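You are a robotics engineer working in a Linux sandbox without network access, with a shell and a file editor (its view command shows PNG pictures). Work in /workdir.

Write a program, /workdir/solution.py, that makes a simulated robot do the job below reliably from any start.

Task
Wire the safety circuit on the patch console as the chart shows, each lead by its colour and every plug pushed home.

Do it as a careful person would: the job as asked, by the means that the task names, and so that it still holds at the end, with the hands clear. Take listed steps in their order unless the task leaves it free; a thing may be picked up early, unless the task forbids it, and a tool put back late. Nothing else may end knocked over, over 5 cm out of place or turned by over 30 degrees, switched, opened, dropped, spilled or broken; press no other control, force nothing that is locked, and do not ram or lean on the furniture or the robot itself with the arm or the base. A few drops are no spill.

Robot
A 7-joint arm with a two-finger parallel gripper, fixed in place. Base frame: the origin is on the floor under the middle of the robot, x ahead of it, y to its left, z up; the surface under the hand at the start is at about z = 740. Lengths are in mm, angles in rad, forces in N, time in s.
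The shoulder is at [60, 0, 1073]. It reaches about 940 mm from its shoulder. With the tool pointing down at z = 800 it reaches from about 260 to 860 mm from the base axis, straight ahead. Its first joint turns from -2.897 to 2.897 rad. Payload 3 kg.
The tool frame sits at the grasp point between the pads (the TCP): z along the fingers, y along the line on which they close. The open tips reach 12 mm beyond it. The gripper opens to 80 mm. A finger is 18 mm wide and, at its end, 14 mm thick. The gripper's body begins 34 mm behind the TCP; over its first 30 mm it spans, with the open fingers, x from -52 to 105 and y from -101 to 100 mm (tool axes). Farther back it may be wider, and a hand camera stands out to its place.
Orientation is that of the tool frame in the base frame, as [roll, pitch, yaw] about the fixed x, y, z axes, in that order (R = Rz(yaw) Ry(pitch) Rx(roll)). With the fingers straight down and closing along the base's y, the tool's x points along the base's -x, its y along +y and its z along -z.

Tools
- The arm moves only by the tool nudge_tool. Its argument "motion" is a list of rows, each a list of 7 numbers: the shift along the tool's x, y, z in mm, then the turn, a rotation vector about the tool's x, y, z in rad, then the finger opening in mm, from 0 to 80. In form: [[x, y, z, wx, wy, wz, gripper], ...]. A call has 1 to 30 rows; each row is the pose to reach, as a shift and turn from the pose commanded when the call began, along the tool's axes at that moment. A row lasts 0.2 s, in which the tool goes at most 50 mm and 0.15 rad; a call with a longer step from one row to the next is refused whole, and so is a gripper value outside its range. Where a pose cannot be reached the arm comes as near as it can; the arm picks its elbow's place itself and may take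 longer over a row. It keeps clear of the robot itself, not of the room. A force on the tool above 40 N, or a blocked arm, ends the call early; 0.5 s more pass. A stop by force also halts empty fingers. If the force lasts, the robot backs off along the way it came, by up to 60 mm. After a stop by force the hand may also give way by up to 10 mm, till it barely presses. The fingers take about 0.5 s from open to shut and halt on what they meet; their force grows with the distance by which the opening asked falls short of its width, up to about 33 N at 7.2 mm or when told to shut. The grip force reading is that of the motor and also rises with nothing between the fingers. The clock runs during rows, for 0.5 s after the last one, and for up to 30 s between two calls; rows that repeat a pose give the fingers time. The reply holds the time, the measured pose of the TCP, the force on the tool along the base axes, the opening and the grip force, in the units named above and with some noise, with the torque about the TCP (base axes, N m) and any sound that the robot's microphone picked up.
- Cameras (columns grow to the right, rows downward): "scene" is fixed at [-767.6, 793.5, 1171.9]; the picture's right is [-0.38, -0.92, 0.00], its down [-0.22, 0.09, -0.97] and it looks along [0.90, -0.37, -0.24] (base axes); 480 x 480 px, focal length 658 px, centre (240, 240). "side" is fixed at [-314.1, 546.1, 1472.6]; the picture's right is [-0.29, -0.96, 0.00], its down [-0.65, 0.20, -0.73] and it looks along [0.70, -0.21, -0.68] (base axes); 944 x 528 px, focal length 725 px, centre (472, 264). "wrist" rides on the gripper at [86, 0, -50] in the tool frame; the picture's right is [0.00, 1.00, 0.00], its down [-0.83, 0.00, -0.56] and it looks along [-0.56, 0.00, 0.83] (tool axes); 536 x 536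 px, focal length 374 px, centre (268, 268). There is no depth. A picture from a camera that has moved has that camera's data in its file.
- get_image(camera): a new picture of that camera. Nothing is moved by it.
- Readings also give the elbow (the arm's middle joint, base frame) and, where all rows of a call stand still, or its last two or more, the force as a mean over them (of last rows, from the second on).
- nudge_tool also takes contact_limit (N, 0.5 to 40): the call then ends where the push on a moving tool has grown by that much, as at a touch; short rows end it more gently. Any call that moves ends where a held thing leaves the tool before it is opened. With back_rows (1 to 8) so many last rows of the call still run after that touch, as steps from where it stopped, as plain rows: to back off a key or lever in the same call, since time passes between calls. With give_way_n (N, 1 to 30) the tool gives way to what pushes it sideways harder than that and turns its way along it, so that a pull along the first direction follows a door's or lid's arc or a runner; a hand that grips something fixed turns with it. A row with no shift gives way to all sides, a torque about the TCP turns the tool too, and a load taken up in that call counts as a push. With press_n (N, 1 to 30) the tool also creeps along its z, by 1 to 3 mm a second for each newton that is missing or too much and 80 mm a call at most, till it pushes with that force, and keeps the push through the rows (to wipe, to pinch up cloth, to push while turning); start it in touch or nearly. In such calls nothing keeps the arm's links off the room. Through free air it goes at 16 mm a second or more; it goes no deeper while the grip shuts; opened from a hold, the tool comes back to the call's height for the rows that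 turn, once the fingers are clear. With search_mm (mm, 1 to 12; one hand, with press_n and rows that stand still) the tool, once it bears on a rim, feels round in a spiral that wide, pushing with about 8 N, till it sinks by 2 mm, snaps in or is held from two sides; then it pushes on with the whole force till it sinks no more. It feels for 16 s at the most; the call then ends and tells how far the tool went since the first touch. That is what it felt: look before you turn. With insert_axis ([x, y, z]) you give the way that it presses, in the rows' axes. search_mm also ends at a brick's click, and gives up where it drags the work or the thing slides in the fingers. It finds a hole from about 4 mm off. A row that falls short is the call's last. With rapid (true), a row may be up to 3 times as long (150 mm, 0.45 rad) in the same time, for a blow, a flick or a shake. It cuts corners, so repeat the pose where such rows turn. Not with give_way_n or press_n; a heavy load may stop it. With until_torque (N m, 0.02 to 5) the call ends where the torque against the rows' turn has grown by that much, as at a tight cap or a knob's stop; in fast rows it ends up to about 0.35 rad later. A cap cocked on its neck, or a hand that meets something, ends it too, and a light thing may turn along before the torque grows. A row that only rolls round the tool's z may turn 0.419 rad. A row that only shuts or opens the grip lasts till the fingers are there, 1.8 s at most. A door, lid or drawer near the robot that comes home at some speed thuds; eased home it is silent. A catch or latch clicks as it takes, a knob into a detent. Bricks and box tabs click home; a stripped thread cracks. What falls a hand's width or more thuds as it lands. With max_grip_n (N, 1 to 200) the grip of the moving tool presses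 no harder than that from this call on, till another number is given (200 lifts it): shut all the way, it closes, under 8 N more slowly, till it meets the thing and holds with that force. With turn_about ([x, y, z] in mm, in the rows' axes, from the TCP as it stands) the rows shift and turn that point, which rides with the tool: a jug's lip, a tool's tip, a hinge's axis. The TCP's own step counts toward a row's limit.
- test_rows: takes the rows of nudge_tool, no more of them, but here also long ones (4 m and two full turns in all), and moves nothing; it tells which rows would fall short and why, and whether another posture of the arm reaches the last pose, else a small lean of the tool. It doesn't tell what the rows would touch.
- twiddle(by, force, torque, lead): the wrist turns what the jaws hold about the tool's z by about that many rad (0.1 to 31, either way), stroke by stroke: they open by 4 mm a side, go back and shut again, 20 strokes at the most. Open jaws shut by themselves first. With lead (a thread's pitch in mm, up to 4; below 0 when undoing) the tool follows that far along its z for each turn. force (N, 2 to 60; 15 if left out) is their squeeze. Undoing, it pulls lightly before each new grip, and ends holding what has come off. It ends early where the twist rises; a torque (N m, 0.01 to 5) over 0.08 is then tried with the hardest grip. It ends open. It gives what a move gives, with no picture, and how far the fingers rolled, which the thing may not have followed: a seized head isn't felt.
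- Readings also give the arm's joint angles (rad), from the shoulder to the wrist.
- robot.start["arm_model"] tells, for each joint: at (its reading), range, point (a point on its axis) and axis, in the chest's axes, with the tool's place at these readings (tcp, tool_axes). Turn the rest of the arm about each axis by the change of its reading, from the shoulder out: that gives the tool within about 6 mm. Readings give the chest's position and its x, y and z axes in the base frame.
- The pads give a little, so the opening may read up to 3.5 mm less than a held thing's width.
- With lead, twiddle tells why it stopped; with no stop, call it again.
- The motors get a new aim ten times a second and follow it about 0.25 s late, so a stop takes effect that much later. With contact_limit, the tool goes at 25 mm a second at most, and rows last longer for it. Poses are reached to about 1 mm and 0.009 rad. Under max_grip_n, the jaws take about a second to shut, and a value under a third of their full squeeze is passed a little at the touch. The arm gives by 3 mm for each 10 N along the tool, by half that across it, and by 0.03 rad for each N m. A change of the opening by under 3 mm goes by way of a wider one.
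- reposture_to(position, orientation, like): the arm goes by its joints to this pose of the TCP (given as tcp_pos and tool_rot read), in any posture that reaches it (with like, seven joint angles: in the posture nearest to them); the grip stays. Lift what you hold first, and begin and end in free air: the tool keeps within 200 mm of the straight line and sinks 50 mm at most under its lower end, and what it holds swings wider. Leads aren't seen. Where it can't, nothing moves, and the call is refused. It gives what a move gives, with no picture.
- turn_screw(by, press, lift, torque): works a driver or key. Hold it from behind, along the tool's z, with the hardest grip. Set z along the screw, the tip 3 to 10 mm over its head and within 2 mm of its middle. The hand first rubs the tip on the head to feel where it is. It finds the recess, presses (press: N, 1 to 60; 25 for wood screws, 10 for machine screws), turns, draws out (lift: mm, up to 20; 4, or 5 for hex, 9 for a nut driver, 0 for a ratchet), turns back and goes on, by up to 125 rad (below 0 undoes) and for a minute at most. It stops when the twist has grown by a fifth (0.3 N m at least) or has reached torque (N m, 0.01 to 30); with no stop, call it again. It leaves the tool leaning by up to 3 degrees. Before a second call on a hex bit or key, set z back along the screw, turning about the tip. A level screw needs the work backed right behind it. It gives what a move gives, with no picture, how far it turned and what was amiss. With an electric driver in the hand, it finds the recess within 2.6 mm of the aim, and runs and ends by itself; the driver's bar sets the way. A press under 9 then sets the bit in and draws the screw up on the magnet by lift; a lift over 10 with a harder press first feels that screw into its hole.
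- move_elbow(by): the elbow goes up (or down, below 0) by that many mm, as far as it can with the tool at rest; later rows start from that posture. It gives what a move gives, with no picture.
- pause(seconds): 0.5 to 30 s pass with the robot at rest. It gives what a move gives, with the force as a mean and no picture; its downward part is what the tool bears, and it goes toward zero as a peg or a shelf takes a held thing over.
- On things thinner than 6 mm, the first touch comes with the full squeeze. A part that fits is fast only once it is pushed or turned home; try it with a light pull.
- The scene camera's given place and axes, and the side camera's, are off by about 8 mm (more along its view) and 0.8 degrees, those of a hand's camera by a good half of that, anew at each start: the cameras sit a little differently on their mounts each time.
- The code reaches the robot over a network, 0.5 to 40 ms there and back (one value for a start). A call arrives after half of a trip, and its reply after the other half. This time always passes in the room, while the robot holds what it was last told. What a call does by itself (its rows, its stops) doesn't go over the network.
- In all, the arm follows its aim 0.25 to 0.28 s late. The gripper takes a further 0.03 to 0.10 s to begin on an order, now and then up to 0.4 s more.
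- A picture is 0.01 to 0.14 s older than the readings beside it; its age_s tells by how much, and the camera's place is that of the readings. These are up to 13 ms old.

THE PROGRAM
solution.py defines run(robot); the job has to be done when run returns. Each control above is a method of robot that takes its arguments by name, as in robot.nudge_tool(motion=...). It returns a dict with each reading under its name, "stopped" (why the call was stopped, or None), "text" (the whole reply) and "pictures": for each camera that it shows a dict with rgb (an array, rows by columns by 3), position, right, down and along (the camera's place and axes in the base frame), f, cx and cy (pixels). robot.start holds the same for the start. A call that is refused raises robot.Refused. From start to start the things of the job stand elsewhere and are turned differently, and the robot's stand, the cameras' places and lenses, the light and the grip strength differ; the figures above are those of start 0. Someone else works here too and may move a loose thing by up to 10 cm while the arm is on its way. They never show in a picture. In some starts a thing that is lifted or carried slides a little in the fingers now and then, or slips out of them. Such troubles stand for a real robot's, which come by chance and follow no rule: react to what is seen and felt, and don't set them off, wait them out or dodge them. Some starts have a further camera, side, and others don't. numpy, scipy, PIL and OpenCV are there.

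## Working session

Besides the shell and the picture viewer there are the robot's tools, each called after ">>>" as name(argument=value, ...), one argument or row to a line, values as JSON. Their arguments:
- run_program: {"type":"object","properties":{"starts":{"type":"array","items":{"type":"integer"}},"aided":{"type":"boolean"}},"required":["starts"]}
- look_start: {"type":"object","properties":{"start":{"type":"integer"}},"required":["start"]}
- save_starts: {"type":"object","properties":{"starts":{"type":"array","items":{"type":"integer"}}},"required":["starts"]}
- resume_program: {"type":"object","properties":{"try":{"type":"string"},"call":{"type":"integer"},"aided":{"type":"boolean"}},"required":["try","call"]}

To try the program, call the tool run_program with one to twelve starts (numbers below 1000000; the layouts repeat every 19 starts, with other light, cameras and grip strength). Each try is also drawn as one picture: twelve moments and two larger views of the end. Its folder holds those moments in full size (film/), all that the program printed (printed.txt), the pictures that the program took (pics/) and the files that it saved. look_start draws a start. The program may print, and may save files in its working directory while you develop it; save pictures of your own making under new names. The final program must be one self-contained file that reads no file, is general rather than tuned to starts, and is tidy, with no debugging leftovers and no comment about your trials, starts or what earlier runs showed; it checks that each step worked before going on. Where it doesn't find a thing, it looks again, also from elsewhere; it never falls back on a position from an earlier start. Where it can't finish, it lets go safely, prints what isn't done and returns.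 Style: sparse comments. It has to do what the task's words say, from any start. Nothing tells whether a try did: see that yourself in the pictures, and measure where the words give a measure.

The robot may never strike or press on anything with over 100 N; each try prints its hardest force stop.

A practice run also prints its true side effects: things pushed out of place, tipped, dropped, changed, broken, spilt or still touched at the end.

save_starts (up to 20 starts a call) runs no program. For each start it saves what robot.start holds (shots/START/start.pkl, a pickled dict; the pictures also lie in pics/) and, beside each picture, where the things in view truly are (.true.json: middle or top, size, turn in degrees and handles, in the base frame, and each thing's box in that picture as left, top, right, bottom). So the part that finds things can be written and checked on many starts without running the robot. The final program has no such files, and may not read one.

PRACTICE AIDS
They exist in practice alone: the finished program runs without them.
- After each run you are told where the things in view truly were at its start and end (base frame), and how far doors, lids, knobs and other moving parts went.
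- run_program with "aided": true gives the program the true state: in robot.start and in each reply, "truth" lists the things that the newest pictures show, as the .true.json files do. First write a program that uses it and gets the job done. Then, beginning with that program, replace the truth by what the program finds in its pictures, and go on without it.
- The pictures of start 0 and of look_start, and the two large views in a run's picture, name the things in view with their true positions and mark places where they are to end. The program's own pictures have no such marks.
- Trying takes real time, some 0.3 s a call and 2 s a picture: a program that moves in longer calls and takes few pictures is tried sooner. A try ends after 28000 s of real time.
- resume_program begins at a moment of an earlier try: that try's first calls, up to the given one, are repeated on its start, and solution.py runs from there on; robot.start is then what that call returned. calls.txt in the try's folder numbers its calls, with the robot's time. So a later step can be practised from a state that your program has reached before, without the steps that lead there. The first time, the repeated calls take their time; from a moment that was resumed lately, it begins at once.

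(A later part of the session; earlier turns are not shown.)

```bash
cd /workdir && ls && wc -l src/*.py && cat mk.sh ed.py && cat src/00_head.py src/30_table.py
```

```text
ba0.pkl
ba0.py
base0.py
dbg.py
dv.py
ed.py
ev.py
ih.py
lib.py
mk.sh
old
pics
r1.py
r2.py
rp.py
runs
shots
solution.py
src
start0
t1.py
t2.py
t3.py
t4.py
v1.py
v10.py
v11.py
v12.py
v13.py
v14.py
v15.py
v16.py
v17.py
v18.py
v19.py
v2.py
v20.py
v21.py
v3.py
v4.py
v5.py
v6.py
v7.py
v8.py
v9.py
view
   74 src/00_head.py
   70 src/10_view.py
  128 src/20_console.py
  222 src/30_table.py
  167 src/40_arm.py
  234 src/50_plan.py
  421 src/60_job.py
 1316 total
#!/bin/bash
cd /workdir
(cat src/[0-9]*.py; echo; echo "def DBG(*a): pass"; echo "LOG=PIC=NOTE=SAVE=DBG") > lib.py
cat src/[0-9]*.py dbg.py $1 > solution.py
def sub(path,pairs):
    s=open(path).read()
    for a,b in pairs:
        assert a in s,(path,a)
        s=s.replace(a,b)
    open(path,'w').write(s)
def between(path,a,b,new):
    s=open(path).read(); i=s.index(a); j=s.index(b,i) if b else len(s)
    open(path,'w').write(s[:i]+new+s[j:])
H,V,C,T,A,P,J=['src/'+n for n in('00_head.py','10_view.py','20_console.py','30_table.py','40_arm.py','50_plan.py','60_job.py')]
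"""Wire the patch console as its chart shows.

Lengths are in mm and angles in rad. Once the console is found, all places are in its frame:
the origin is on the table under the middle of the face, x runs into the face, y left, z up.
"""
import itertools
from dataclasses import dataclass, replace
from functools import cached_property, partial

import cv2
import numpy as np
from scipy import ndimage
from scipy.optimize import least_squares, minimize
from scipy.spatial.transform import Rotation

rad = np.radians
norm = np.linalg.norm
AHEAD, LEFT, UP = np.eye(3)

COLOURS = ("red", "yellow", "green", "black", "blue")
TABLE_Z, TABLE_DEPTH, TABLE_HALF = 740.0, 292.0, 465.0
CONSOLE_HALF, CONSOLE_DEPTH, CONSOLE_TOP = 256.0, 90.0, 104.0
PITCH, SOCKET_Z, RING, RING_Z = 48.0, 42.0, 7.0, 41.4
SOCKETS = np.array([[0.0, (4.5 - i) * PITCH, SOCKET_Z] for i in range(10)])
RINGS = SOCKETS + (RING_Z - SOCKET_Z) * UP
# A plug's own frame has its origin in the middle of the body and x along the pin.
BODY_HALF, BODY_SIDE, PIN, SLEEVE, CABLE = 15.0, 6.0, 18.0, 11.0, 500.0


def wrap(angle):
    return (angle + np.pi) % (2 * np.pi) - np.pi


def heading(yaw):
    return np.stack([np.cos(yaw), np.sin(yaw), np.zeros_like(yaw, float)], -1)


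def azimuth(v):
    return np.arctan2(v[..., 1], v[..., 0])


def turn(vector):
    return cv2.Rodrigues(np.asarray(vector, float))[0]


def turn_vector(matrix):
    return Rotation.from_matrix(matrix).as_rotvec()


def hand(yaw, tilt):
    """Tool axes with the camera behind and the fingers leaning forward, towards yaw."""
    z = heading(yaw) * np.sin(tilt) - UP * np.cos(tilt)
    x = -heading(yaw) * np.cos(tilt) - UP * np.sin(tilt)
    return np.column_stack([x, heading(yaw + np.pi / 2), z])


def at_height(place, z):
    return np.array([place[0], place[1], z], float)


def slide(eye, points, z):
    """The points, moved along the lines of sight from the eye to a height."""
    return eye + (points - eye) * ((z - eye[2]) / (points[..., 2] - eye[2]))[..., None]


def lattice(xs, ys, zs=(0.0,)):
    return np.stack(np.meshgrid(xs, ys, zs, indexing="ij"), -1).reshape(-1, 3).astype(float)


def disc(radius):
    size = 2 * max(1, int(round(radius))) + 1
    return cv2.getStructuringElement(cv2.MORPH_ELLIPSE, (size, size))


MAP_Z = 4.0
LINK = 4.0  # the spacing of the points along a cable


@dataclass
class Plug:
    colour: str
    place: np.ndarray
    yaw: float
    score: float = 1.0

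    def point(self, along):
        return self.place + along * heading(self.yaw)

    def covers(self, points):
        offsets = (points - self.point(-4)) @ turn(self.yaw * UP)
        return (abs(offsets[..., 0]) < 28) & (abs(offsets[..., 1]) < 10)


def plug_pattern():
    """Points round a plug seen from above, weighted by whether they should have its colour."""
    parts = [(lattice(np.arange(-13, 14, 2), np.arange(-4.5, 5, 1.5)), 0.50),
             (lattice(np.arange(-32, -16, 2), (-1, 0, 1)), 0.13),
             (lattice(np.arange(-13, 14, 2), (-10, 10)), -0.12),
             (lattice(np.arange(-27, -18, 2), (-6, 6)), -0.08),
             (lattice(np.arange(18, 29, 2), (-3, 0, 3)), -0.17)]
    weights = [np.full(len(points), share / len(points)) for points, share in parts]
    return np.concatenate([points for points, _ in parts]), np.concatenate(weights)


class TableMap:
    """The table from above, one cell to the mm, put together from views."""

    LOW = np.array([-TABLE_DEPTH - 20, -TABLE_HALF])
    PATTERN, WEIGHTS = plug_pattern()

    def __init__(self, views):
        """Each cell comes from the most central view that shows it."""
        xs, ys = np.arange(self.LOW[0], 60), np.arange(self.LOW[1], TABLE_HALF)
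        grid = lattice(xs, ys, (MAP_Z,)).reshape(len(xs), len(ys), 3)
        self.views = sorted(views, key=lambda view: abs(view.pose()[0][1]))
        self.source = np.full(grid.shape[:2], -1)
        ratio, ground = np.ones(grid.shape), np.ones(grid.shape[:2])
        for k, view in enumerate(self.views):
            seen = view.shows(grid) & on_table(grid)
            if seen.any():
                filled = ndimage.distance_transform_edt(~seen, return_distances=False, return_indices=True)
                part, own = view.sample(grid)[tuple(filled)] / view.tint, seen & (self.source < 0)
                level = np.clip(part[..., :2].mean(-1) * 100, 0, 255).astype(np.uint8)
                ratio[own], ground[own] = part[own], np.maximum(cv2.medianBlur(level, 51), 35)[own] / 100
                self.source[own] = k
        self.seen = self.source >= 0
        self.scores = {c: np.clip(2.5 * s - 0.9, 0, 1) * self.seen for c, s in colour_scores(ratio, ground).items()}
        self.taken = np.max(list(self.scores.values()), 0)
        self.rgb = np.clip(ratio * (120, 110, 88) * self.seen[..., None], 0, 255).astype(np.uint8) #DBG

    def eye(self, point):
        """The place of the camera that saw this point."""
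        k = ndimage.map_coordinates(self.source, (point[:2] - self.LOW)[:, None], order=0)[0]
        return self.views[k].pose()[0]

    def flat(self, point):
        """Where the map shows a point near the middle that is above the table."""
        return slide(self.views[0].pose()[0], point, MAP_Z)

    def read(self, image, points):
        cells = np.moveaxis(points[..., :2] - self.LOW, -1, 0)
        return ndimage.map_coordinates(image, cells, order=1)

    def evidence(self, colour):
        """1 on the colour, -1 on bare table, 0 where something else may hide it."""
        return self.scores[colour] - self.seen * (1 - self.taken)

    def room(self, colour):
        """The distance of each cell from the leads of the other colours."""
        others = np.max([score for c, score in self.scores.items() if c != colour], 0) > 0.5
        others = cv2.morphologyEx(others.astype(np.uint8), cv2.MORPH_OPEN, disc(1))
        return np.minimum(cv2.distanceTransform(1 - others, cv2.DIST_L2, 3), 200)

    def plugs(self, colour):
        """The plugs of a colour that lie on the table, the clearest first."""
        evidence = self.evidence(colour)
        thick = cv2.filter2D((evidence > 0.3).astype(np.float32), -1, disc(6) / disc(6).sum())
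        seeds = np.argwhere(thick[::2, ::2] > 0.55) * 2 + self.LOW
        if not len(seeds):
            return []
        seeds = np.column_stack([seeds, np.full(len(seeds), BODY_SIDE)])

        def match(places, yaw):
            return self.read(evidence, places[..., None, :] + self.PATTERN @ turn(yaw * UP).T) @ self.WEIGHTS

        yaws = rad(np.arange(0, 360, 10))
        fits = np.array([match(seeds, yaw) for yaw in yaws])
        found = []
        while fits.max() > 0.5 and len(found) < 5:
            k, i = np.unravel_index(fits.argmax(), fits.shape)
            x, y, yaw = descend(lambda p: -match(at_height(p, 0), p[2]), [*seeds[i, :2], yaws[k]], (1, 1, 0.08))
            place = np.array([x, y, BODY_SIDE])
            if not any(other.covers(place) for other in found):
                found.append(Plug(colour, place, wrap(yaw), float(match(place, yaw))))
            fits[:, found[-1].covers(seeds)] = fits[:, i] = 0
        return sorted(found, key=lambda p: -p.score)

    def trace(self, colour, start, yaw, beam=60):
        """Points along a cable, from the start as far as it can be followed."""
        evidence = cv2.GaussianBlur(self.evidence(colour), (0, 0), 1.0)
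        bends = rad(np.arange(-24, 25, 6))
        paths, yaws, totals = at_height(start, MAP_Z)[None, None], np.array([yaw]), np.zeros(1)
        best, best_total = paths[0], 0.0
        for _ in range(int(CABLE / LINK)):
            new_yaws = (yaws[:, None] + bends).ravel()
            parents = np.repeat(np.arange(len(yaws)), len(bends))
            tips = paths[parents, -1] + LINK * heading(new_yaws)
            fresh = norm(paths[parents, :-3] - tips[:, None], axis=2).min(1, initial=np.inf) > 3
            gains = np.minimum(self.read(evidence, tips), fresh) - 0.1 - 3 * np.tile(bends, len(yaws)) ** 2
            order = np.argsort(-(totals[parents] + gains))
            cells = np.column_stack([tips[order, :2] / 1.5, new_yaws[order] / 0.2]).round()
            keep = order[np.sort(np.unique(cells, axis=0, return_index=True)[1])][:beam]
            paths = np.concatenate([paths[parents[keep]], tips[keep, None]], 1)
            yaws, totals = new_yaws[keep], totals[parents[keep]] + gains[keep]
            if totals[0] > best_total:
                best, best_total = paths[0], totals[0]
            elif totals[0] < best_total - 5:
                break
        return best

    def cable(self, plug):
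        return self.trace(plug.colour, plug.point(-BODY_HALF - SLEEVE), plug.yaw + np.pi)

    def band(self, line, radius):
        """Marks the cells near a line."""
        cells = np.round(np.array(line)[:, :2] - self.LOW).astype(np.int32)[:, ::-1]
        blank = np.zeros(self.seen.shape, np.uint8)
        return cv2.polylines(blank, [np.ascontiguousarray(cells)], False, 1, int(2 * radius))

    def strays(self, colour, known):
        """Further pieces of a colour's cable, beside the known lines."""
        seeds = cv2.GaussianBlur(self.scores[colour], (0, 0), 1.0)
        seeds = (seeds > 0.6) * (seeds + np.minimum(self.room(colour), 20) / 10)
        for line in known:
            seeds *= 1 - self.band(line, 9)
        for _ in range(5):
            if not seeds.any():
                return
            seed = at_height(self.LOW + np.unravel_index(seeds.argmax(), seeds.shape), MAP_Z)
            yaw = max(rad(np.arange(0, 180, 10)),
                      key=lambda a: self.read(self.scores[colour], seed + np.outer(range(-9, 10), heading(a))).sum())
            line = np.concatenate([self.trace(colour, seed, yaw + np.pi)[::-1], self.trace(colour, seed, yaw)[1:]])
            seeds *= 1 - self.band([line[0], *line], 9)
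            if len(line) > 12:
                yield line

    def lying_on(self, plug, cable):
        """The colours of the cables that pass over this plug or its cable."""
        line = np.array([plug.point(BODY_HALF - 2), *cable])
        points = np.concatenate([np.linspace(a, b, int(norm(b - a)) + 1) for a, b in zip(line, line[1:])])
        hidden = self.read(self.scores[plug.colour], points) < 0.3
        return {c for c in COLOURS if (hidden & (self.read(self.scores[c], points) > 0.7)).sum() >= 3}


def descend(cost, start, steps):
    """A local minimum of the cost."""
    simplex = np.vstack([np.zeros(len(steps)), np.eye(len(steps))])
    start, steps = np.asarray(start, float), np.asarray(steps, float)
    options = {"initial_simplex": simplex, "xatol": 0.03, "fatol": np.inf, "maxfev": 300}
    found = minimize(lambda x: cost(start + x * steps), simplex[0], method="Nelder-Mead", options=options)
    return start + found.x * steps


def plug_solids():
    """Corner points of the body, with its rounded edges, and of the sleeve."""
    signs = lattice((-1, 1), (-1, 1), (-1, 1))
    half = np.array([BODY_HALF, BODY_SIDE, BODY_SIDE])
    body = np.concatenate([signs * (half - 1.1 * (1 - axis)) for axis in np.eye(3)])
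    ring = np.roll(heading(rad(np.arange(0, 360, 45))), 1, axis=1)
    sleeve = np.concatenate([4.2 * ring - BODY_HALF * AHEAD, 2.8 * ring - (BODY_HALF + SLEEVE) * AHEAD])
    return body, sleeve


class Outline:
    """Matches a plug's outline to the part of a view round its expected place."""

    SOLIDS, ZOOM = plug_solids(), 3

    def __init__(self, view, colour, place):
        self.view = view
        reach = 45 * view.f / norm(place - view.pose()[0])
        self.corner = np.clip(view.project(place) - reach, 0, view.size - 9).astype(int)
        (u, v), size = self.corner, int(2 * reach)
        ratio = cv2.resize(view.rgb[v:v + size, u:u + size], None, fx=self.ZOOM, fy=self.ZOOM) / view.tint
        scores = colour_scores(ratio, np.percentile(ratio[..., :2].mean(-1), 55), 4)
        own, taken = (np.clip(2.5 * s - 0.9, 0, 1) for s in (scores[colour], np.max(list(scores.values()), 0)))
        self.evidence = (own - (1 - taken) - 0.1 * (taken - own)).astype(np.float32)

    def mask(self, place, axes):
        mask = np.zeros(self.evidence.shape, np.uint8)
        for solid in self.SOLIDS:
            pixels = (self.view.project(place + solid @ axes.T) - self.corner + 0.5) * self.ZOOM - 0.5
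            hull = cv2.convexHull(np.clip(pixels * 16, -1e5, 1e5).round().astype(np.int32))
            cv2.fillConvexPoly(mask, hull, 1, shift=4)
        return mask

    def match(self, place, axes):
        """The evidence inside the outline: its sum and its mean."""
        mask = self.mask(place, axes)
        mean = cv2.mean(self.evidence, mask)[0]
        return mean * cv2.countNonZero(mask), mean


def refine_plug(view, plug):
    """The plug as a close view shows it."""
    outline = Outline(view, plug.colour, plug.place)

    def match(p):
        return outline.match(at_height(p, BODY_SIDE), turn(p[2] * UP))

    pose = [*plug.place[:2], plug.yaw]
    for size in (3, 1):
        pose = descend(lambda p: -match(p)[0], pose, size * np.array([1, 1, 0.05]))
    return Plug(plug.colour, at_height(pose, BODY_SIDE), wrap(pose[2]), match(pose)[1])
```

```bash
cd /workdir && cat src/50_plan.py
```

```text
# A plug is held with the fingers leaning forward, so that the hand passes over the console.
TILT, GRIP_BACK = rad(25), 9.0
LOOK_TILT, CARRY_TILT = rad(5), rad(14)
GRIP_Z, OVER_CABLE_Z = 17.0, 20.0
RELEASE_Z, LOW_Z, CARRY_Z, CLEAR_Z, SURVEY_Z = 40.0, 62.0, 78.0, 130.0, 290.0
SNAG = 7.0  # the pull in N at which a lead counts as caught
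CROWDED = 90.0  # the cost from which a plug is drawn into the clear before it is taken
HAND_BODY = np.concatenate([
    lattice((-21, 0, 21), np.linspace(-102, 102, 18), (-34,)),
    lattice((-21, 21), np.linspace(-102, 102, 5), (-60, -85, -110)),
    lattice((-53, -38), (-24, -8, 8, 24), (-43, -60, -80)),
    lattice((70, 92), (-15, 0, 15), (-47,)),
    lattice((106,), (-15, 0, 15), (-62, -80)),
])


def hand_points(opening):
    half = opening / 2
    sides = np.array([[0, half, 12], [0, half + 14, 12], [0, half + 18, -8], [0, half + 34, -28]])
    fingers = np.concatenate([sides * (1, y, 1) + x * AHEAD for y in (-1, 1) for x in (-9, 0, 9)])
    return np.concatenate([HAND_BODY, fingers])


def tip_height(tilt):
    """The tool point's height when the fingertips touch the table."""
    return 12 * np.cos(tilt) + 9 * np.sin(abs(tilt))


@dataclass
class Grip:
    place: np.ndarray
    yaw: float
    tilt: float
    opening: float
    cost: float = 0.0

    def above(self, z):
        """The place at this height from which the fingers slide in lengthwise."""
        return self.place + (z - self.place[2]) * (UP - np.tan(self.tilt) * heading(self.yaw))

    def clearance(self, plugged):
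        """How far the hand stays from the console, the plugs in it and the table's ends."""
        x, y, z = (self.place + hand_points(self.opening) @ hand(self.yaw, self.tilt).T).T
        gap = np.max([-x, x - CONSOLE_DEPTH, abs(y) - CONSOLE_HALF, z - CONSOLE_TOP], 0).min()
        gap = min(gap, TABLE_HALF + 30 - abs(y).max())
        for socket in SOCKETS[list(plugged)]:
            gap = min(gap, np.max([-50 - x, abs(y - socket[1]) - BODY_SIDE, z - SOCKET_Z - BODY_SIDE], 0).min())
        return gap

    def fits(self, plugged):
        return min(self.clearance(plugged), replace(self, place=self.above(LOW_Z)).clearance(plugged)) > 5

    def reachable(self, arm):
        return all(arm.posture(place, self.yaw, self.tilt) is not None for place in (self.above(LOW_Z), self.place))


def area(table, image, origin, yaw, along, across):
    """The mm2 that the image marks in two strips, mirrored about the line from origin along yaw."""
    ys = np.arange(across[0] + 1, across[1], 2.0)
    points = lattice(np.arange(along[0] + 1, along[1], 2.0), np.concatenate([-ys, ys]))
    return 4 * table.read(image, origin + points @ turn(yaw * UP).T).sum()


def clutter(table, image, grip):
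    """The mm2 that the image marks where the fingers come down and close."""
    return area(table, image, grip.place, grip.yaw, (-12, 14), (0, grip.opening / 2 + 16))


def besides(table, colour, line, radius):
    """What lies on the table apart from the thing of this colour that runs along the line."""
    band = table.band(line, radius)
    rest = np.max([score * (1 - band * (c == colour)) for c, score in table.scores.items()], 0)
    return cv2.morphologyEx(rest, cv2.MORPH_OPEN, disc(1))


def round_plug(table, plug):
    return besides(table, plug.colour, [plug.point(-36), plug.point(20)], 8)


def plug_grip(plug, skew=0.0, spare=5.0, z=GRIP_Z):
    opening = 2 * (BODY_SIDE / np.cos(skew) + 11 * np.tan(abs(skew)) + spare)
    return Grip(at_height(plug.point(-GRIP_BACK), z), plug.yaw + skew, TILT, opening)


def plan_grip(arm, table, plug, plugged):
    """The best way to take the plug ready for its socket, or None."""
    others = round_plug(table, plug)
    bodies = cv2.morphologyEx(others, cv2.MORPH_OPEN, disc(4))
    covered = area(table, others, plug.place, plug.yaw, (-18, 6), (0, 4))
    grips = []
    for skew, spare in itertools.product(rad([0, -8, 8, -16, 16, -24, 24]), (6.0, 3.5)):
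        grip = plug_grip(plug, skew, spare)
        if grip.fits(plugged):
            cables = clutter(table, others, grip)
            if cables > 30:
                grip = plug_grip(plug, skew, spare, OVER_CABLE_Z)
            grip.cost = (min(cables, 26 + 0.13 * cables) + 3 * clutter(table, bodies, grip) + 4 * covered
                         + 60 * abs(skew) + 2 * (6 - spare) + 300 * max(0, 0.85 - plug.score))
            grips.append(grip)
    return next((g for g in sorted(grips, key=lambda g: g.cost) if g.reachable(arm)), None)


@dataclass
class Lead:
    """What the table shows of a lead: its loose plugs, their cables, and the socket it is in, if any."""
    colour: str
    plugs: list
    cables: list
    anchor: np.ndarray | None

    def middle(self):
        cable = max(self.cables, key=len)
        return cable[min(len(cable) - 1, int(CABLE / 2 / LINK))]


@dataclass
class Pinch:
    grip: Grip
    length: float  # from the fingers to a loose plug
    along: float  # the cable's direction towards that plug

    @property
    def ahead(self):
        return np.cos(self.grip.yaw - self.along) > 0


def draped(places, plugged):
    """How far the places are inside the strips over which the cables come down from their sockets."""
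    gaps = abs(places[..., 1, None] - SOCKETS[list(plugged), 1]).min(-1, initial=np.inf)
    return np.clip(np.minimum(places[..., 0] + 140, 50 - gaps), 0, None)


def strands(table, lead):
    """The lead's visible pieces: their points, each point's length from a loose plug, and the cost of doubt."""
    yield from ((cable, LINK * np.arange(len(cable)), 0) for cable in lead.cables)
    known = [[plug.point(20), *cable] for plug, cable in zip(lead.plugs, lead.cables)]
    seated = np.inf if lead.anchor is None else table.flat(lead.anchor - BODY_HALF * AHEAD)
    for line in table.strays(lead.colour, known):
        line = line if norm(line[-1] - seated) < norm(line[0] - seated) else line[::-1]
        if norm(line[-1] - seated) < 30:
            yield line, CABLE + 35 - LINK * np.arange(len(line))[::-1], 40
        else:
            yield line, np.full(len(line), 100.0), 100


def pinches(table, lead, plugged):
    """Ways to pinch a free lead near its middle, or a lead with one end in near its other end."""
    room = table.room(lead.colour)
    best, farthest = (CABLE / 2, CABLE - 20) if lead.anchor is None else (60, 280)
    for cable, lengths, doubt in strands(table, lead):
        for i in range(3, len(cable) - 3, 2):
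            length = lengths[i]
            if not 20 <= length <= farthest or table.read(table.scores[lead.colour], cable[i:i + 1]) < 0.5:
                continue
            others = besides(table, lead.colour, cable[max(0, i - 8):i + 9], 5)
            along = azimuth(cable[i - 2] - cable[i + 2])
            cost = (doubt + (length - best) ** 2 / 120 + 2 * max(0, 35 - table.read(room, cable[i:i + 1])[0])
                    + 2 * draped(cable[i], plugged) + 3 * max(0, 15 - TABLE_DEPTH - cable[i, 0]))
            grips = []
            for back, skew, tilt in itertools.product((0, np.pi), rad(np.arange(-60, 61, 15)), rad([8, 25, -18])):
                opening = 2 * (3 / np.cos(skew) + 8 * np.tan(abs(skew)) + 5)
                grip = Grip(at_height(cable[i], tip_height(tilt) + 1), wrap(along + back + skew), tilt, opening)
                if abs(grip.yaw) < rad(125) and grip.clearance(plugged) > 5:
                    grip.cost = (cost + 40 * skew ** 2 + 40 * abs(tilt - rad(8)) + 5 * back
                                 + 1.5 * clutter(table, others, grip))
                    grips.append(grip)
            for grip in sorted(grips, key=lambda g: g.cost)[:12]:
                yield Pinch(grip, length, along)


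def resting_places(table, colour, plugged, yaw, offsets):
    """Where plugs with this yaw and these offsets can be laid down, as (cost, plugs)."""
    room = table.room(colour)
    spots = lattice(np.arange(-250, -40, 15), np.arange(-400, 401, 20))[:, None] + offsets @ turn(yaw * UP).T
    clear = np.min([table.read(room, spots + along * heading(yaw)) for along in (-25, 0, 25)], 0)
    costs = (np.maximum(0, 45 - clear) ** 2 / 20 + 2 * draped(spots, plugged)
             + 2 * np.maximum(0, 70 - TABLE_DEPTH - spots[..., 0]) + np.maximum(0, abs(spots[..., 1]) - 340))
    return [(cost, [Plug(colour, at_height(spot, BODY_SIDE), yaw) for spot in row])
            for cost, row in zip(costs.sum(1), spots)]


def plan_laying(arm, table, lead, plugged, pinch):
    """The hand's way and yaw that let a pinched lead hang, and then lay its plugs down in the open."""
    free = lead.anchor is None
    long = max(pinch.length, CABLE - pinch.length) if free else pinch.length
    hang = (long if free else min(long, 110)) + SLEEVE + 2 * BODY_HALF + PIN
    margin = 55 + (0.5 * max(0, long - 350) if free else 0)
    options = []
    for yaw in rad(np.arange(-105, 106, 15)):
        if free:
            # The two ends hang side by side, one before and one behind the fingers.
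            hand_yaw = yaw - np.copysign(np.pi / 2, yaw)
            side = -np.copysign(30, yaw) * (1 if pinch.ahead == (pinch.length == long) else -1)
            offsets = np.array([[0, side, 0], [CABLE - 2 * long, -side, 0]])
        else:
            hand_yaw, offsets = yaw + np.pi * (not pinch.ahead), np.zeros((1, 3))
        options += [(cost + 8 * abs(yaw), plugs, plugs[0].place - turn(yaw * UP) @ offsets[0], hand_yaw)
                    for cost, plugs in resting_places(table, lead.colour, plugged, yaw, offsets)]
    for cost, plugs, centre, yaw in sorted(options, key=lambda option: option[0])[:5000]:
        pin = heading(plugs[0].yaw)
        landing = centre + (BODY_HALF + PIN + 15) * pin
        path = np.array([at_height(landing, max(CLEAR_Z, hang + 45)), at_height(landing, hang - 5),
                         at_height(landing - (hang - 15) * pin, RELEASE_Z)])
        if (path[-1, 0] > margin - TABLE_DEPTH and min(Grip(p, yaw, 0, 24).clearance(plugged) for p in path) > 10
                and (free or norm(path - lead.anchor + 40 * AHEAD, axis=1).max() < CABLE - long - 40)
                and min(plug_grip(plug, spare=8).clearance(plugged) for plug in plugs) > 14
                and all(arm.posture(place, yaw, 0) is not None for place in path)
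                and all(plug_grip(plug).reachable(arm) for plug in plugs)):
            LOG("laying", round(cost), plugs, np.degrees(yaw)) #DBG
            return path, yaw
    return None


def plan_shift(arm, table, lead, plugged, tried):
    """Where to pinch a lead and how to lay it down again, so that its plugs can be taken."""
    options = sorted(pinches(table, lead, plugged), key=lambda pinch: pinch.grip.cost + 120 * tried(pinch.grip.place))
    options = (pinch for pinch in options[:500] if pinch.grip.fits(plugged) and pinch.grip.reachable(arm))
    for pinch in itertools.islice(options, 6):
        laying = plan_laying(arm, table, lead, plugged, pinch)
        if laying:
            LOG("pinch", pinch) #DBG
            return pinch, *laying
    return None


def plan_rest(arm, table, colour, plugged, anchor):
    """A clear place near the hand to lay down the plug that it holds."""
    options = [(cost + 0.12 * norm(plug.place - arm.place), plug_grip(plug))
               for cost, (plug,) in resting_places(table, colour, plugged, 0.0, np.zeros((1, 3)))
               if anchor is None or norm(plug.place - anchor) < CABLE - 90]
    options.sort(key=lambda option: option[0])
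    return next((grip for _, grip in options[:80] if grip.clearance(plugged) > 20 and grip.reachable(arm)), None)
```

```bash
cd /workdir && cat src/60_job.py
```

```text
MOST_STEPS = 32


class Trouble(Exception):
    """A step that didn't work out."""


class Stuck(Exception):
    """Something that ends the job."""


class Job:
    def __init__(self, robot):
        self.frame = Frame()
        self.arm = Arm(robot, self.frame)
        self.chart = None
        self.plugged = set()
        self.table = None
        self.attempts = []

    def look_from(self, place, yaw, tilt):
        self.arm.go(place, yaw, tilt, opening=80, rest=1)
        return self.arm.look()

    def find_console(self):
        view = View(self.arm.robot.start["pictures"]["wrist"], self.frame)
        sweep = azimuth(self.arm.place) + rad(np.array([0, 35, -35, 70, -70, 105, -105]))
        for yaw in sweep:
            for _ in range(3):
                count, span, middle, facing = socket_row(view)
                if count >= 8 and span == len(RINGS) - 1:
                    self.frame.set([*middle[:2], TABLE_Z, facing, *np.zeros(6)])
                    return
                if count < 5:
                    break
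                view = self.look_from(middle - 190 * heading(facing) + 340 * UP, facing, rad(8))
            view = self.look_from(400 * heading(yaw) + 390 * UP, yaw, rad(8))
        raise Stuck("the console wasn't found")

    def study_console(self):
        """Read the chart, and measure the console and the camera's mount from several sides."""
        views = []
        for x, y, z in ((-110, 0, 440), (-70, -70, 420), (-70, 70, 420), (-30, 0, 400), (-150, 0, 470)):
            views.append(self.look_from((x, y, z), 0, rad(22)))
            self.chart = read_chart(views[-1])
            if self.chart:
                break
        else:
            raise Stuck("the chart couldn't be read")
        for shift in (0, 25):
            for x, y, z, yaw, tilt in ((-110, 110, 170, -25, 10), (-75, 0, 120, 0, 18), (-110, -110, 170, 25, 10)):
                views.append(self.look_from((x - shift, y, z + shift), rad(yaw), rad(tilt)))
            above = self.look_down()
            if calibrate(self.frame, views + above):
                self.table = TableMap(above)
                return
        raise Stuck("the sockets couldn't be measured")

    def look_down(self, aside=0):
        sides = (-220, 0, 220) if self.arm.place[1] < 0 else (220, 0, -220)
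        views = []
        for y in sides:
            views.append(self.look_from((-112, y + aside, SURVEY_Z), 0, rad(-20)))
            if y == 0:
                self.arm.untwist()
        return views

    def rise(self):
        """Lift the empty hand high, and shake off a cable that has hooked itself on a finger."""
        arm = self.arm
        for dodge in (0, 1, -1, 2, -2):
            yaw, tilt = arm.yaw, min(arm.tilt, 0)
            if arm.place[2] < LOW_Z:
                arm.go(Grip(arm.place, yaw, max(arm.tilt, 0), 0).above(LOW_Z + 10), contact_limit=SNAG)
            arm.go(arm.nearest(at_height(arm.place, max(arm.place[2], SURVEY_Z - 40)), yaw, tilt),
                   tilt=tilt, contact_limit=SNAG)
            if not arm.stopped:
                return
            NOTE("hooked") #DBG
            arm.look() #DBG
            slack = arm.place + 30 * arm.force / max(norm(arm.force), 1)
            arm.go(at_height(slack, max(slack[2], min(arm.place[2], CLEAR_Z))), opening=80, contact_limit=SNAG)
            if arm.place[2] > CLEAR_Z - 5:
                arm.go(yaw=yaw + 0.8 * dodge, contact_limit=SNAG)
        raise Stuck("a cable is hooked on the hand")

    def settle(self, place, yaw, tilt, within):
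        for _ in range(4):
            self.arm.go(place, yaw, tilt, rest=1)
            if norm((self.arm.place - place) * (0.6, 1, 1)) < within:
                return True
        return norm(self.arm.place - place) < 2 * within

    def hover(self, grip, aside=0.0):
        """Look at the place of a grip from close above."""
        tilt = min(grip.tilt, LOOK_TILT)
        place = at_height(grip.place + aside * heading(grip.yaw + np.pi / 2), CLEAR_Z)
        view = self.look_from(self.arm.nearest(place, grip.yaw, tilt), grip.yaw, tilt)
        if self.arm.stopped:
            raise Trouble("the way is blocked")
        return view

    def close_on(self, grip):
        arm = self.arm
        high, low = grip.above(max(LOW_Z, grip.place[2] + 25)), grip.above(grip.place[2] + 15)
        if not (arm.go(high, grip.yaw, grip.tilt, opening=grip.opening) and arm.go(low, step=12, rest=1)
                and self.settle(low, grip.yaw, grip.tilt, 1.2)):
            raise Trouble("the way down is blocked")
        if arm.go(grip.above(grip.place[2] + 3), step=4, rest=1, contact_limit=6):
            arm.go(grip.place, step=1, rest=1, contact_limit=4)
        if arm.force[2] > 2:
            arm.go(arm.place + (0.5 + 0.3 * arm.force[2]) * UP)
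        arm.grip(0)

    def spot_cable(self, colour, pinch):
        """The grip, set right by two close views, for a stiff loop may stand well above the table."""
        grip, eye = pinch.grip, self.table.eye(pinch.grip.place)
        heights, offsets = np.arange(2, 80, 1.5), np.arange(-6, 6.1, 0.5)
        places = (slide(eye, at_height(grip.place, MAP_Z), heights)[:, None]
                  + np.outer(offsets, heading(pinch.along + np.pi / 2)))
        pieces = places[:, :, None] + np.outer((-5, 0, 5), heading(pinch.along))
        scores = []
        for aside in (-25, 25):
            view = self.hover(grip, aside)
            near = TableMap([view])
            blurred = cv2.GaussianBlur(near.scores[colour], (0, 0), 1.5)
            scores.append(near.read(blurred, slide(view.pose()[0], pieces, MAP_Z)).mean(-1))
        score = np.min(scores, 0) - 0.02 * abs(offsets) - 0.002 * heights[:, None]
        place = places[np.unravel_index(score.argmax(), score.shape)]
        NOTE("spotted", f"{place - at_height(grip.place, 0)} {score.max():.2f}") #DBG
        if score.max() < 0.2:
            raise Trouble("the cable has moved")
        grip = replace(grip, place=at_height(place, max(grip.place[2], place[2] + 4)))
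        if not grip.fits(self.plugged):
            raise Trouble("the cable is too near the console")
        return grip

    def shift(self, colour, pinch, path, yaw):
        """Lift a lead by its cable and lay it down again along the path."""
        arm = self.arm
        grip = self.spot_cable(colour, pinch)
        self.close_on(grip)
        if arm.width < 1.2:
            raise Trouble("the cable was missed")
        tilt = min(grip.tilt, 0)
        clear, top = (arm.nearest(at_height(grip.place, z), grip.yaw, tilt) for z in (CLEAR_Z, path[0, 2]))
        halfway = (arm.unwrap(top, grip.yaw) + arm.unwrap(path[0], yaw)) / 2
        legs = [(grip.above(max(LOW_Z, grip.place[2] + 15)), grip.yaw, grip.tilt),
                (clear, grip.yaw, tilt), (top, grip.yaw, tilt),
                (arm.nearest((top + path[0]) / 2, halfway, 0), halfway, 0), *((place, yaw, 0) for place in path)]
        for k, leg in enumerate(legs):
            arm.go(*leg, contact_limit=SNAG)
            if k in (0, len(legs) - 3): arm.look() #DBG
            if arm.width < 1.2:
                raise Trouble("the cable has slipped out")
            if arm.stopped and k < len(legs) - 1:
                for back in legs[:k][::-1]:
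                    arm.go(*back, contact_limit=SNAG)
                arm.grip(16)
                raise Trouble("the lead is caught")
        arm.grip(16)
        self.rise()

    def take(self, plug, grip, bold):
        """Pick the plug up; gives how far its axis is below the tool point."""
        arm = self.arm
        view = self.hover(grip)
        near = TableMap([view])
        again = [p for p in near.plugs(plug.colour) if norm(p.place - plug.place) < 14]
        seen = refine_plug(view, again[0] if again else plug)
        NOTE("refined", plug.__dict__, seen.__dict__, f"{seen.place - plug.place} {np.degrees(seen.yaw - plug.yaw):.1f} {seen.score:.2f}") #DBG
        if seen.score < 0.35 or abs(wrap(seen.yaw - plug.yaw)) > 0.5 or norm(seen.place - plug.place) > 6 and not bold:
            raise Trouble("the plug has moved")
        grip = plan_grip(arm, near, seen, self.plugged)
        LOG("grip", grip) #DBG
        if grip is None or grip.cost > CROWDED + 30 and not bold:
            raise Trouble("the plug is covered")
        self.close_on(grip)
        arm.look() #DBG
        if not 9.5 < arm.width < 12.6:
            raise Trouble("the plug isn't square in the fingers")
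        drop = arm.place[2] - BODY_SIDE
        over_pin = area(near, round_plug(near, seen), seen.place, seen.yaw, (4, 34), (0, 6))
        if over_pin > 30 or seen.point(BODY_HALF + PIN)[0] > -60:
            arm.go(arm.place - 35 * heading(grip.yaw) + 7 * UP, contact_limit=SNAG)
        if not arm.go(replace(grip, place=arm.place).above(LOW_Z), contact_limit=SNAG):
            raise Trouble("the lead is caught")
        arm.look() #DBG
        return drop

    def carry(self, place, yaw=0.0):
        """Bring the held plug to a place, above the plugs that are in the console; True if it got there."""
        arm = self.arm
        start, goal = at_height(arm.place, CARRY_Z), at_height(place, CARRY_Z)
        turned = arm.unwrap(goal, yaw)
        legs = [(start, arm.yaw), (goal, yaw)]
        if any(Grip(start + t * (goal - start), arm.yaw + t * (turned - arm.yaw), CARRY_TILT, 12).clearance(self.plugged) < 4
               for t in np.linspace(0, 1, 12)):
            legs[1:1] = [((min(start[0], -130), start[1], CARRY_Z), arm.yaw), ((-130, goal[1], CARRY_Z), yaw)]
        for k, (place, yaw) in enumerate(legs):
            arm.go(place, yaw, CARRY_TILT if k else None, contact_limit=SNAG)
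            if arm.stopped:
                return False
        return norm(arm.place - goal) < 15

    def push(self, index):
        """Push the held plug on into its socket; True if it snapped home."""
        arm = self.arm
        arm.go(arm.place + (-BODY_HALF - GRIP_BACK + 8 - arm.place[0]) * AHEAD, step=2, rest=1, contact_limit=20)
        NOTE("pushed", f"{arm.place - SOCKETS[index]} {arm.heard}") #DBG
        return "snap" in arm.heard

    def push_anew(self, index, x):
        """Take a fresh hold of a plug that sticks in its socket, and push."""
        self.settle((x, SOCKETS[index, 1], SOCKET_Z + GRIP_Z - BODY_SIDE), 0, TILT, 0.7)
        self.arm.grip(0)
        self.arm.look() #DBG
        self.push(index)

    def insert(self, index, drop):
        arm = self.arm
        home = SOCKETS[index] + (-BODY_HALF - GRIP_BACK, 0, drop)
        if not self.carry(home - 75 * AHEAD):
            raise Trouble("the lead is caught" if arm.width > 9 else "the plug has slipped out")
        arm.look() #DBG
        arm.go(home + (-45, 0, 12), 0, TILT, step=20, rest=1)
        arm.look() #DBG
        self.settle(home - (PIN + 6) * AHEAD, 0, TILT, 0.7)
        arm.look() #DBG
        if arm.width < 9:
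            raise Trouble("the plug has slipped out")
        arm.heard = ""
        arm.go(arm.place + 13 * AHEAD, step=2, rest=1, contact_limit=8)
        if arm.place[0] < home[0] - PIN + 3.5:
            NOTE("search") #DBG
            arm.go(rest=3, press_n=12, search_mm=5, insert_axis=(AHEAD @ arm.axes).tolist())
        if not self.push(index) and arm.place[0] > home[0] - 10:
            # A plug that sits askew in the fingers binds; let go, and the socket sets it straight.
            arm.grip(20)
            self.push_anew(index, arm.place[0] - 1)
        if "snap" not in arm.heard:
            arm.go(arm.place - 30 * AHEAD, step=10)
            raise Trouble("the plug didn't snap home")
        self.plugged.add(index)
        self.leave_socket()

    def leave_socket(self):
        self.arm.grip(24)
        self.arm.go(self.arm.place + (-22, 0, 25), step=15)
        self.rise()

    def press_home(self, index, gap):
        """Push in a plug that stands out of its socket."""
        x = -BODY_HALF - GRIP_BACK - gap
        place = (x - 22, SOCKETS[index, 1], SOCKET_Z + GRIP_Z + 19)
        if not (self.arm.go(at_height(place, CLEAR_Z + 20), 0, TILT, opening=24) and self.arm.go(place, step=20)):
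            raise Trouble("the way down is blocked")
        self.push_anew(index, x)
        self.leave_socket()

    def inspect(self):
        """Look at all sockets, forget the plugs that are gone, and give the gaps of those not fully in."""
        gaps, loose = np.arange(-4, PIN, 0.5), {}
        for half in (range(5), range(5, 10)):
            view = self.look_from((-30, SOCKETS[half, 1].mean(), 180), 0, rad(-20))
            for index in self.plugged.intersection(half):
                home = SOCKETS[index] - BODY_HALF * AHEAD
                outline = Outline(view, self.chart[index], home)
                _, score, gap = max((*outline.match(home - gap * AHEAD, np.eye(3)), gap) for gap in gaps)
                LOG("seated", index, gap, round(score, 2)) #DBG
                if score < 0.1:
                    self.plugged.remove(index)
                elif gap > 2.7:
                    loose[index] = gap
        return loose

    def let_go(self, colour):
        """Lay down whatever is held, away from the console, and lift the hand."""
        arm = self.arm
        if arm.opening == 0 and arm.width > 1.2 and arm.place[2] > 30:
            rest = plan_rest(arm, self.table, colour, self.plugged, self.anchor(colour))
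            if rest and self.carry(rest.place):
                arm.go(at_height(arm.place, LOW_Z), tilt=TILT)
            else:
                arm.go((min(arm.place[0], -130), *arm.place[1:]), contact_limit=SNAG)
            arm.go(at_height(arm.place, GRIP_Z + 3), step=4, contact_limit=6)
        if arm.opening == 0:
            arm.grip(min(80, arm.width + 12))
        self.rise()

    def sockets(self, colour, plugged):
        return [i for i, c in enumerate(self.chart) if c == colour and (i in self.plugged) == plugged]

    def anchor(self, colour):
        return next((SOCKETS[i] for i in self.sockets(colour, True)), None)

    def lead(self, colour):
        table, anchor = self.table, self.anchor(colour)
        plugs = table.plugs(colour)
        if anchor is not None:
            seated = table.flat(anchor - (BODY_HALF + 10) * AHEAD)
            plugs = [plug for plug in plugs if norm(plug.place - seated) > 22]
        plugs = plugs[:len(self.sockets(colour, False))]
        return Lead(colour, plugs, [table.cable(plug) for plug in plugs], anchor)

    def over(self, lead):
        return set().union(*map(self.table.lying_on, lead.plugs, lead.cables)) - {lead.colour}

    def socket_for(self, lead, plug):
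        """Of two free sockets, the one that least disturbs the rest of the lead."""
        free = self.sockets(lead.colour, False)
        mate = next((other for other in lead.plugs if other is not plug), None)
        if mate is None:
            return min(free, key=lambda i: abs(SOCKETS[i][1] - plug.place[1]))
        leftward = np.cross(heading(plug.yaw) + heading(mate.yaw), plug.place - mate.place)[2] > 0

        def disturbance(i):
            end = SOCKETS[i] - 45 * AHEAD
            return (max(0, norm(end - lead.middle()) - 200) + 2 * max(0, norm(end - mate.place) - 280)
                    + 40 * (leftward != (i == free[0])))

        return min(free, key=disturbance)

    def tried(self, colour, place):
        return sum(c == colour and norm((p - place)[:2]) < 12 for c, _, p in self.attempts)

    def count(self, colour, kind=None):
        return sum(c == colour and kind in (None, k) for c, k, _ in self.attempts)

    def turn_of(self, lead):
        """A lead that is begun is finished first; then come those on top and those near the console."""
        begun = lead.anchor is not None or any(c == lead.colour for c, _, _ in self.attempts[-1:])
        rank = 600 * max(0, self.count(lead.colour) - 7) - 1000 * begun
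        if not lead.plugs:
            return rank + 300
        middle = lead.middle()
        return (rank + 150 * sum(bool(self.sockets(c, False)) for c in self.over(lead))
                - 0.4 * max(plug.place[0] for plug in lead.plugs) - 0.3 * middle[0] + 0.3 * min(abs(middle[1]), 300))

    def lies_well(self, lead, ready):
        """Whether one plug of a free lead can go in without spoiling the other's place."""
        return (len(ready) == 2 and not self.over(lead) and np.concatenate(lead.cables)[:, 0].min() > 6 - TABLE_DEPTH
                and min(plug.place[0] for plug in lead.plugs) > 35 - TABLE_DEPTH)

    def choose(self):
        """The next thing to do, as a colour and a function."""
        table, arm = self.table, self.arm
        leads = sorted((self.lead(c) for c in COLOURS if self.sockets(c, False)), key=self.turn_of)
        every = [p.__dict__ for lead in leads for p in lead.plugs] #DBG
        LOG("order", [(l.colour, np.round(self.turn_of(l)), self.over(l)) for l in leads]) #DBG
        for lead in leads:
            colour = lead.colour
            grips = [(grip.cost + CROWDED * self.tried(colour, grip.place), plug, grip) for plug in lead.plugs
                     for grip in [plan_grip(arm, table, plug, self.plugged)] if grip]
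            ready = [option for option in grips if option[0] < CROWDED]
            LOG("ready", colour, [(round(c), p.place[:2].round().tolist(), round(p.score, 2)) for c, p, g in grips]) #DBG
            shifts = self.count(colour, "shift")
            untidy = lead.anchor is None and shifts < 3 and not self.lies_well(lead, ready)
            if untidy or not ready and (shifts < 6 or not grips):
                plan = plan_shift(arm, table, lead, self.plugged, partial(self.tried, colour))
                if plan:
                    self.attempts.append((colour, "shift", plan[0].grip.place))
                    NOTE("move", table.rgb, every, [plan[0].grip.place, plan[1][0], plan[1][-1]], colour) #DBG
                    return colour, lambda: self.shift(colour, *plan)
            if grips:
                _, plug, grip = min(ready or grips, key=lambda option: option[0] - 0.5 * option[1].place[0])
                index = self.socket_for(lead, plug)
                self.attempts.append((colour, "take", grip.place))
                NOTE("take", table.rgb, every, [grip.place, SOCKETS[index]], colour) #DBG
                return colour, lambda: self.insert(index, self.take(plug, grip, not ready))
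        NOTE("none", table.rgb, every, []) #DBG
        return None, None

    def wire(self):
        """Work until an inspection finds every plug home."""
        self.find_console()
        self.study_console()
        idle = 0
        for step in range(MOST_STEPS):
            colour, action = self.choose()
            if not action:
                plugged, loose = len(self.plugged), self.inspect()
                if not loose and len(self.plugged) == len(SOCKETS):
                    NOTE("end", self.table.rgb, [], []) #DBG
                    print(step, "steps") #DBG
                    return
                idle += not loose and plugged == len(self.plugged)
                if idle > 2:
                    raise Stuck("no way was found to get at the remaining plugs")
                if loose:
                    index, gap = loose.popitem()
                    print("press", index, gap) #DBG
                    colour, action = self.chart[index], partial(self.press_home, index, gap)
            try:
                if action:
                    action()
            except Trouble as trouble:
                print(f"{colour} lead: {trouble}; trying again")
                NOTE("trouble", str(trouble)) #DBG
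                self.let_go(colour)
            self.table = TableMap(self.look_down(15 * idle))
        raise Stuck("it took too many attempts")

    def give_up(self, reason):
        missing = [f"socket {i + 1} ({c})" for i, c in enumerate(self.chart or ()) if i not in self.plugged]
        print(f"Not finished: {reason}. Not wired: {', '.join(missing) or 'not known'}.")
        if self.arm.opening < 80:
            self.arm.grip(min(80, self.arm.width + 12))
            self.arm.go(at_height(self.arm.place, max(self.arm.place[2], CLEAR_Z + 40)), contact_limit=SNAG)


def run(robot):
    job = Job(robot)
    try:
        job.wire()
    except (Stuck, robot.Refused) as reason:
        job.give_up(reason)
    finally: #DBG
        SAVE(job.frame) #DBG
```

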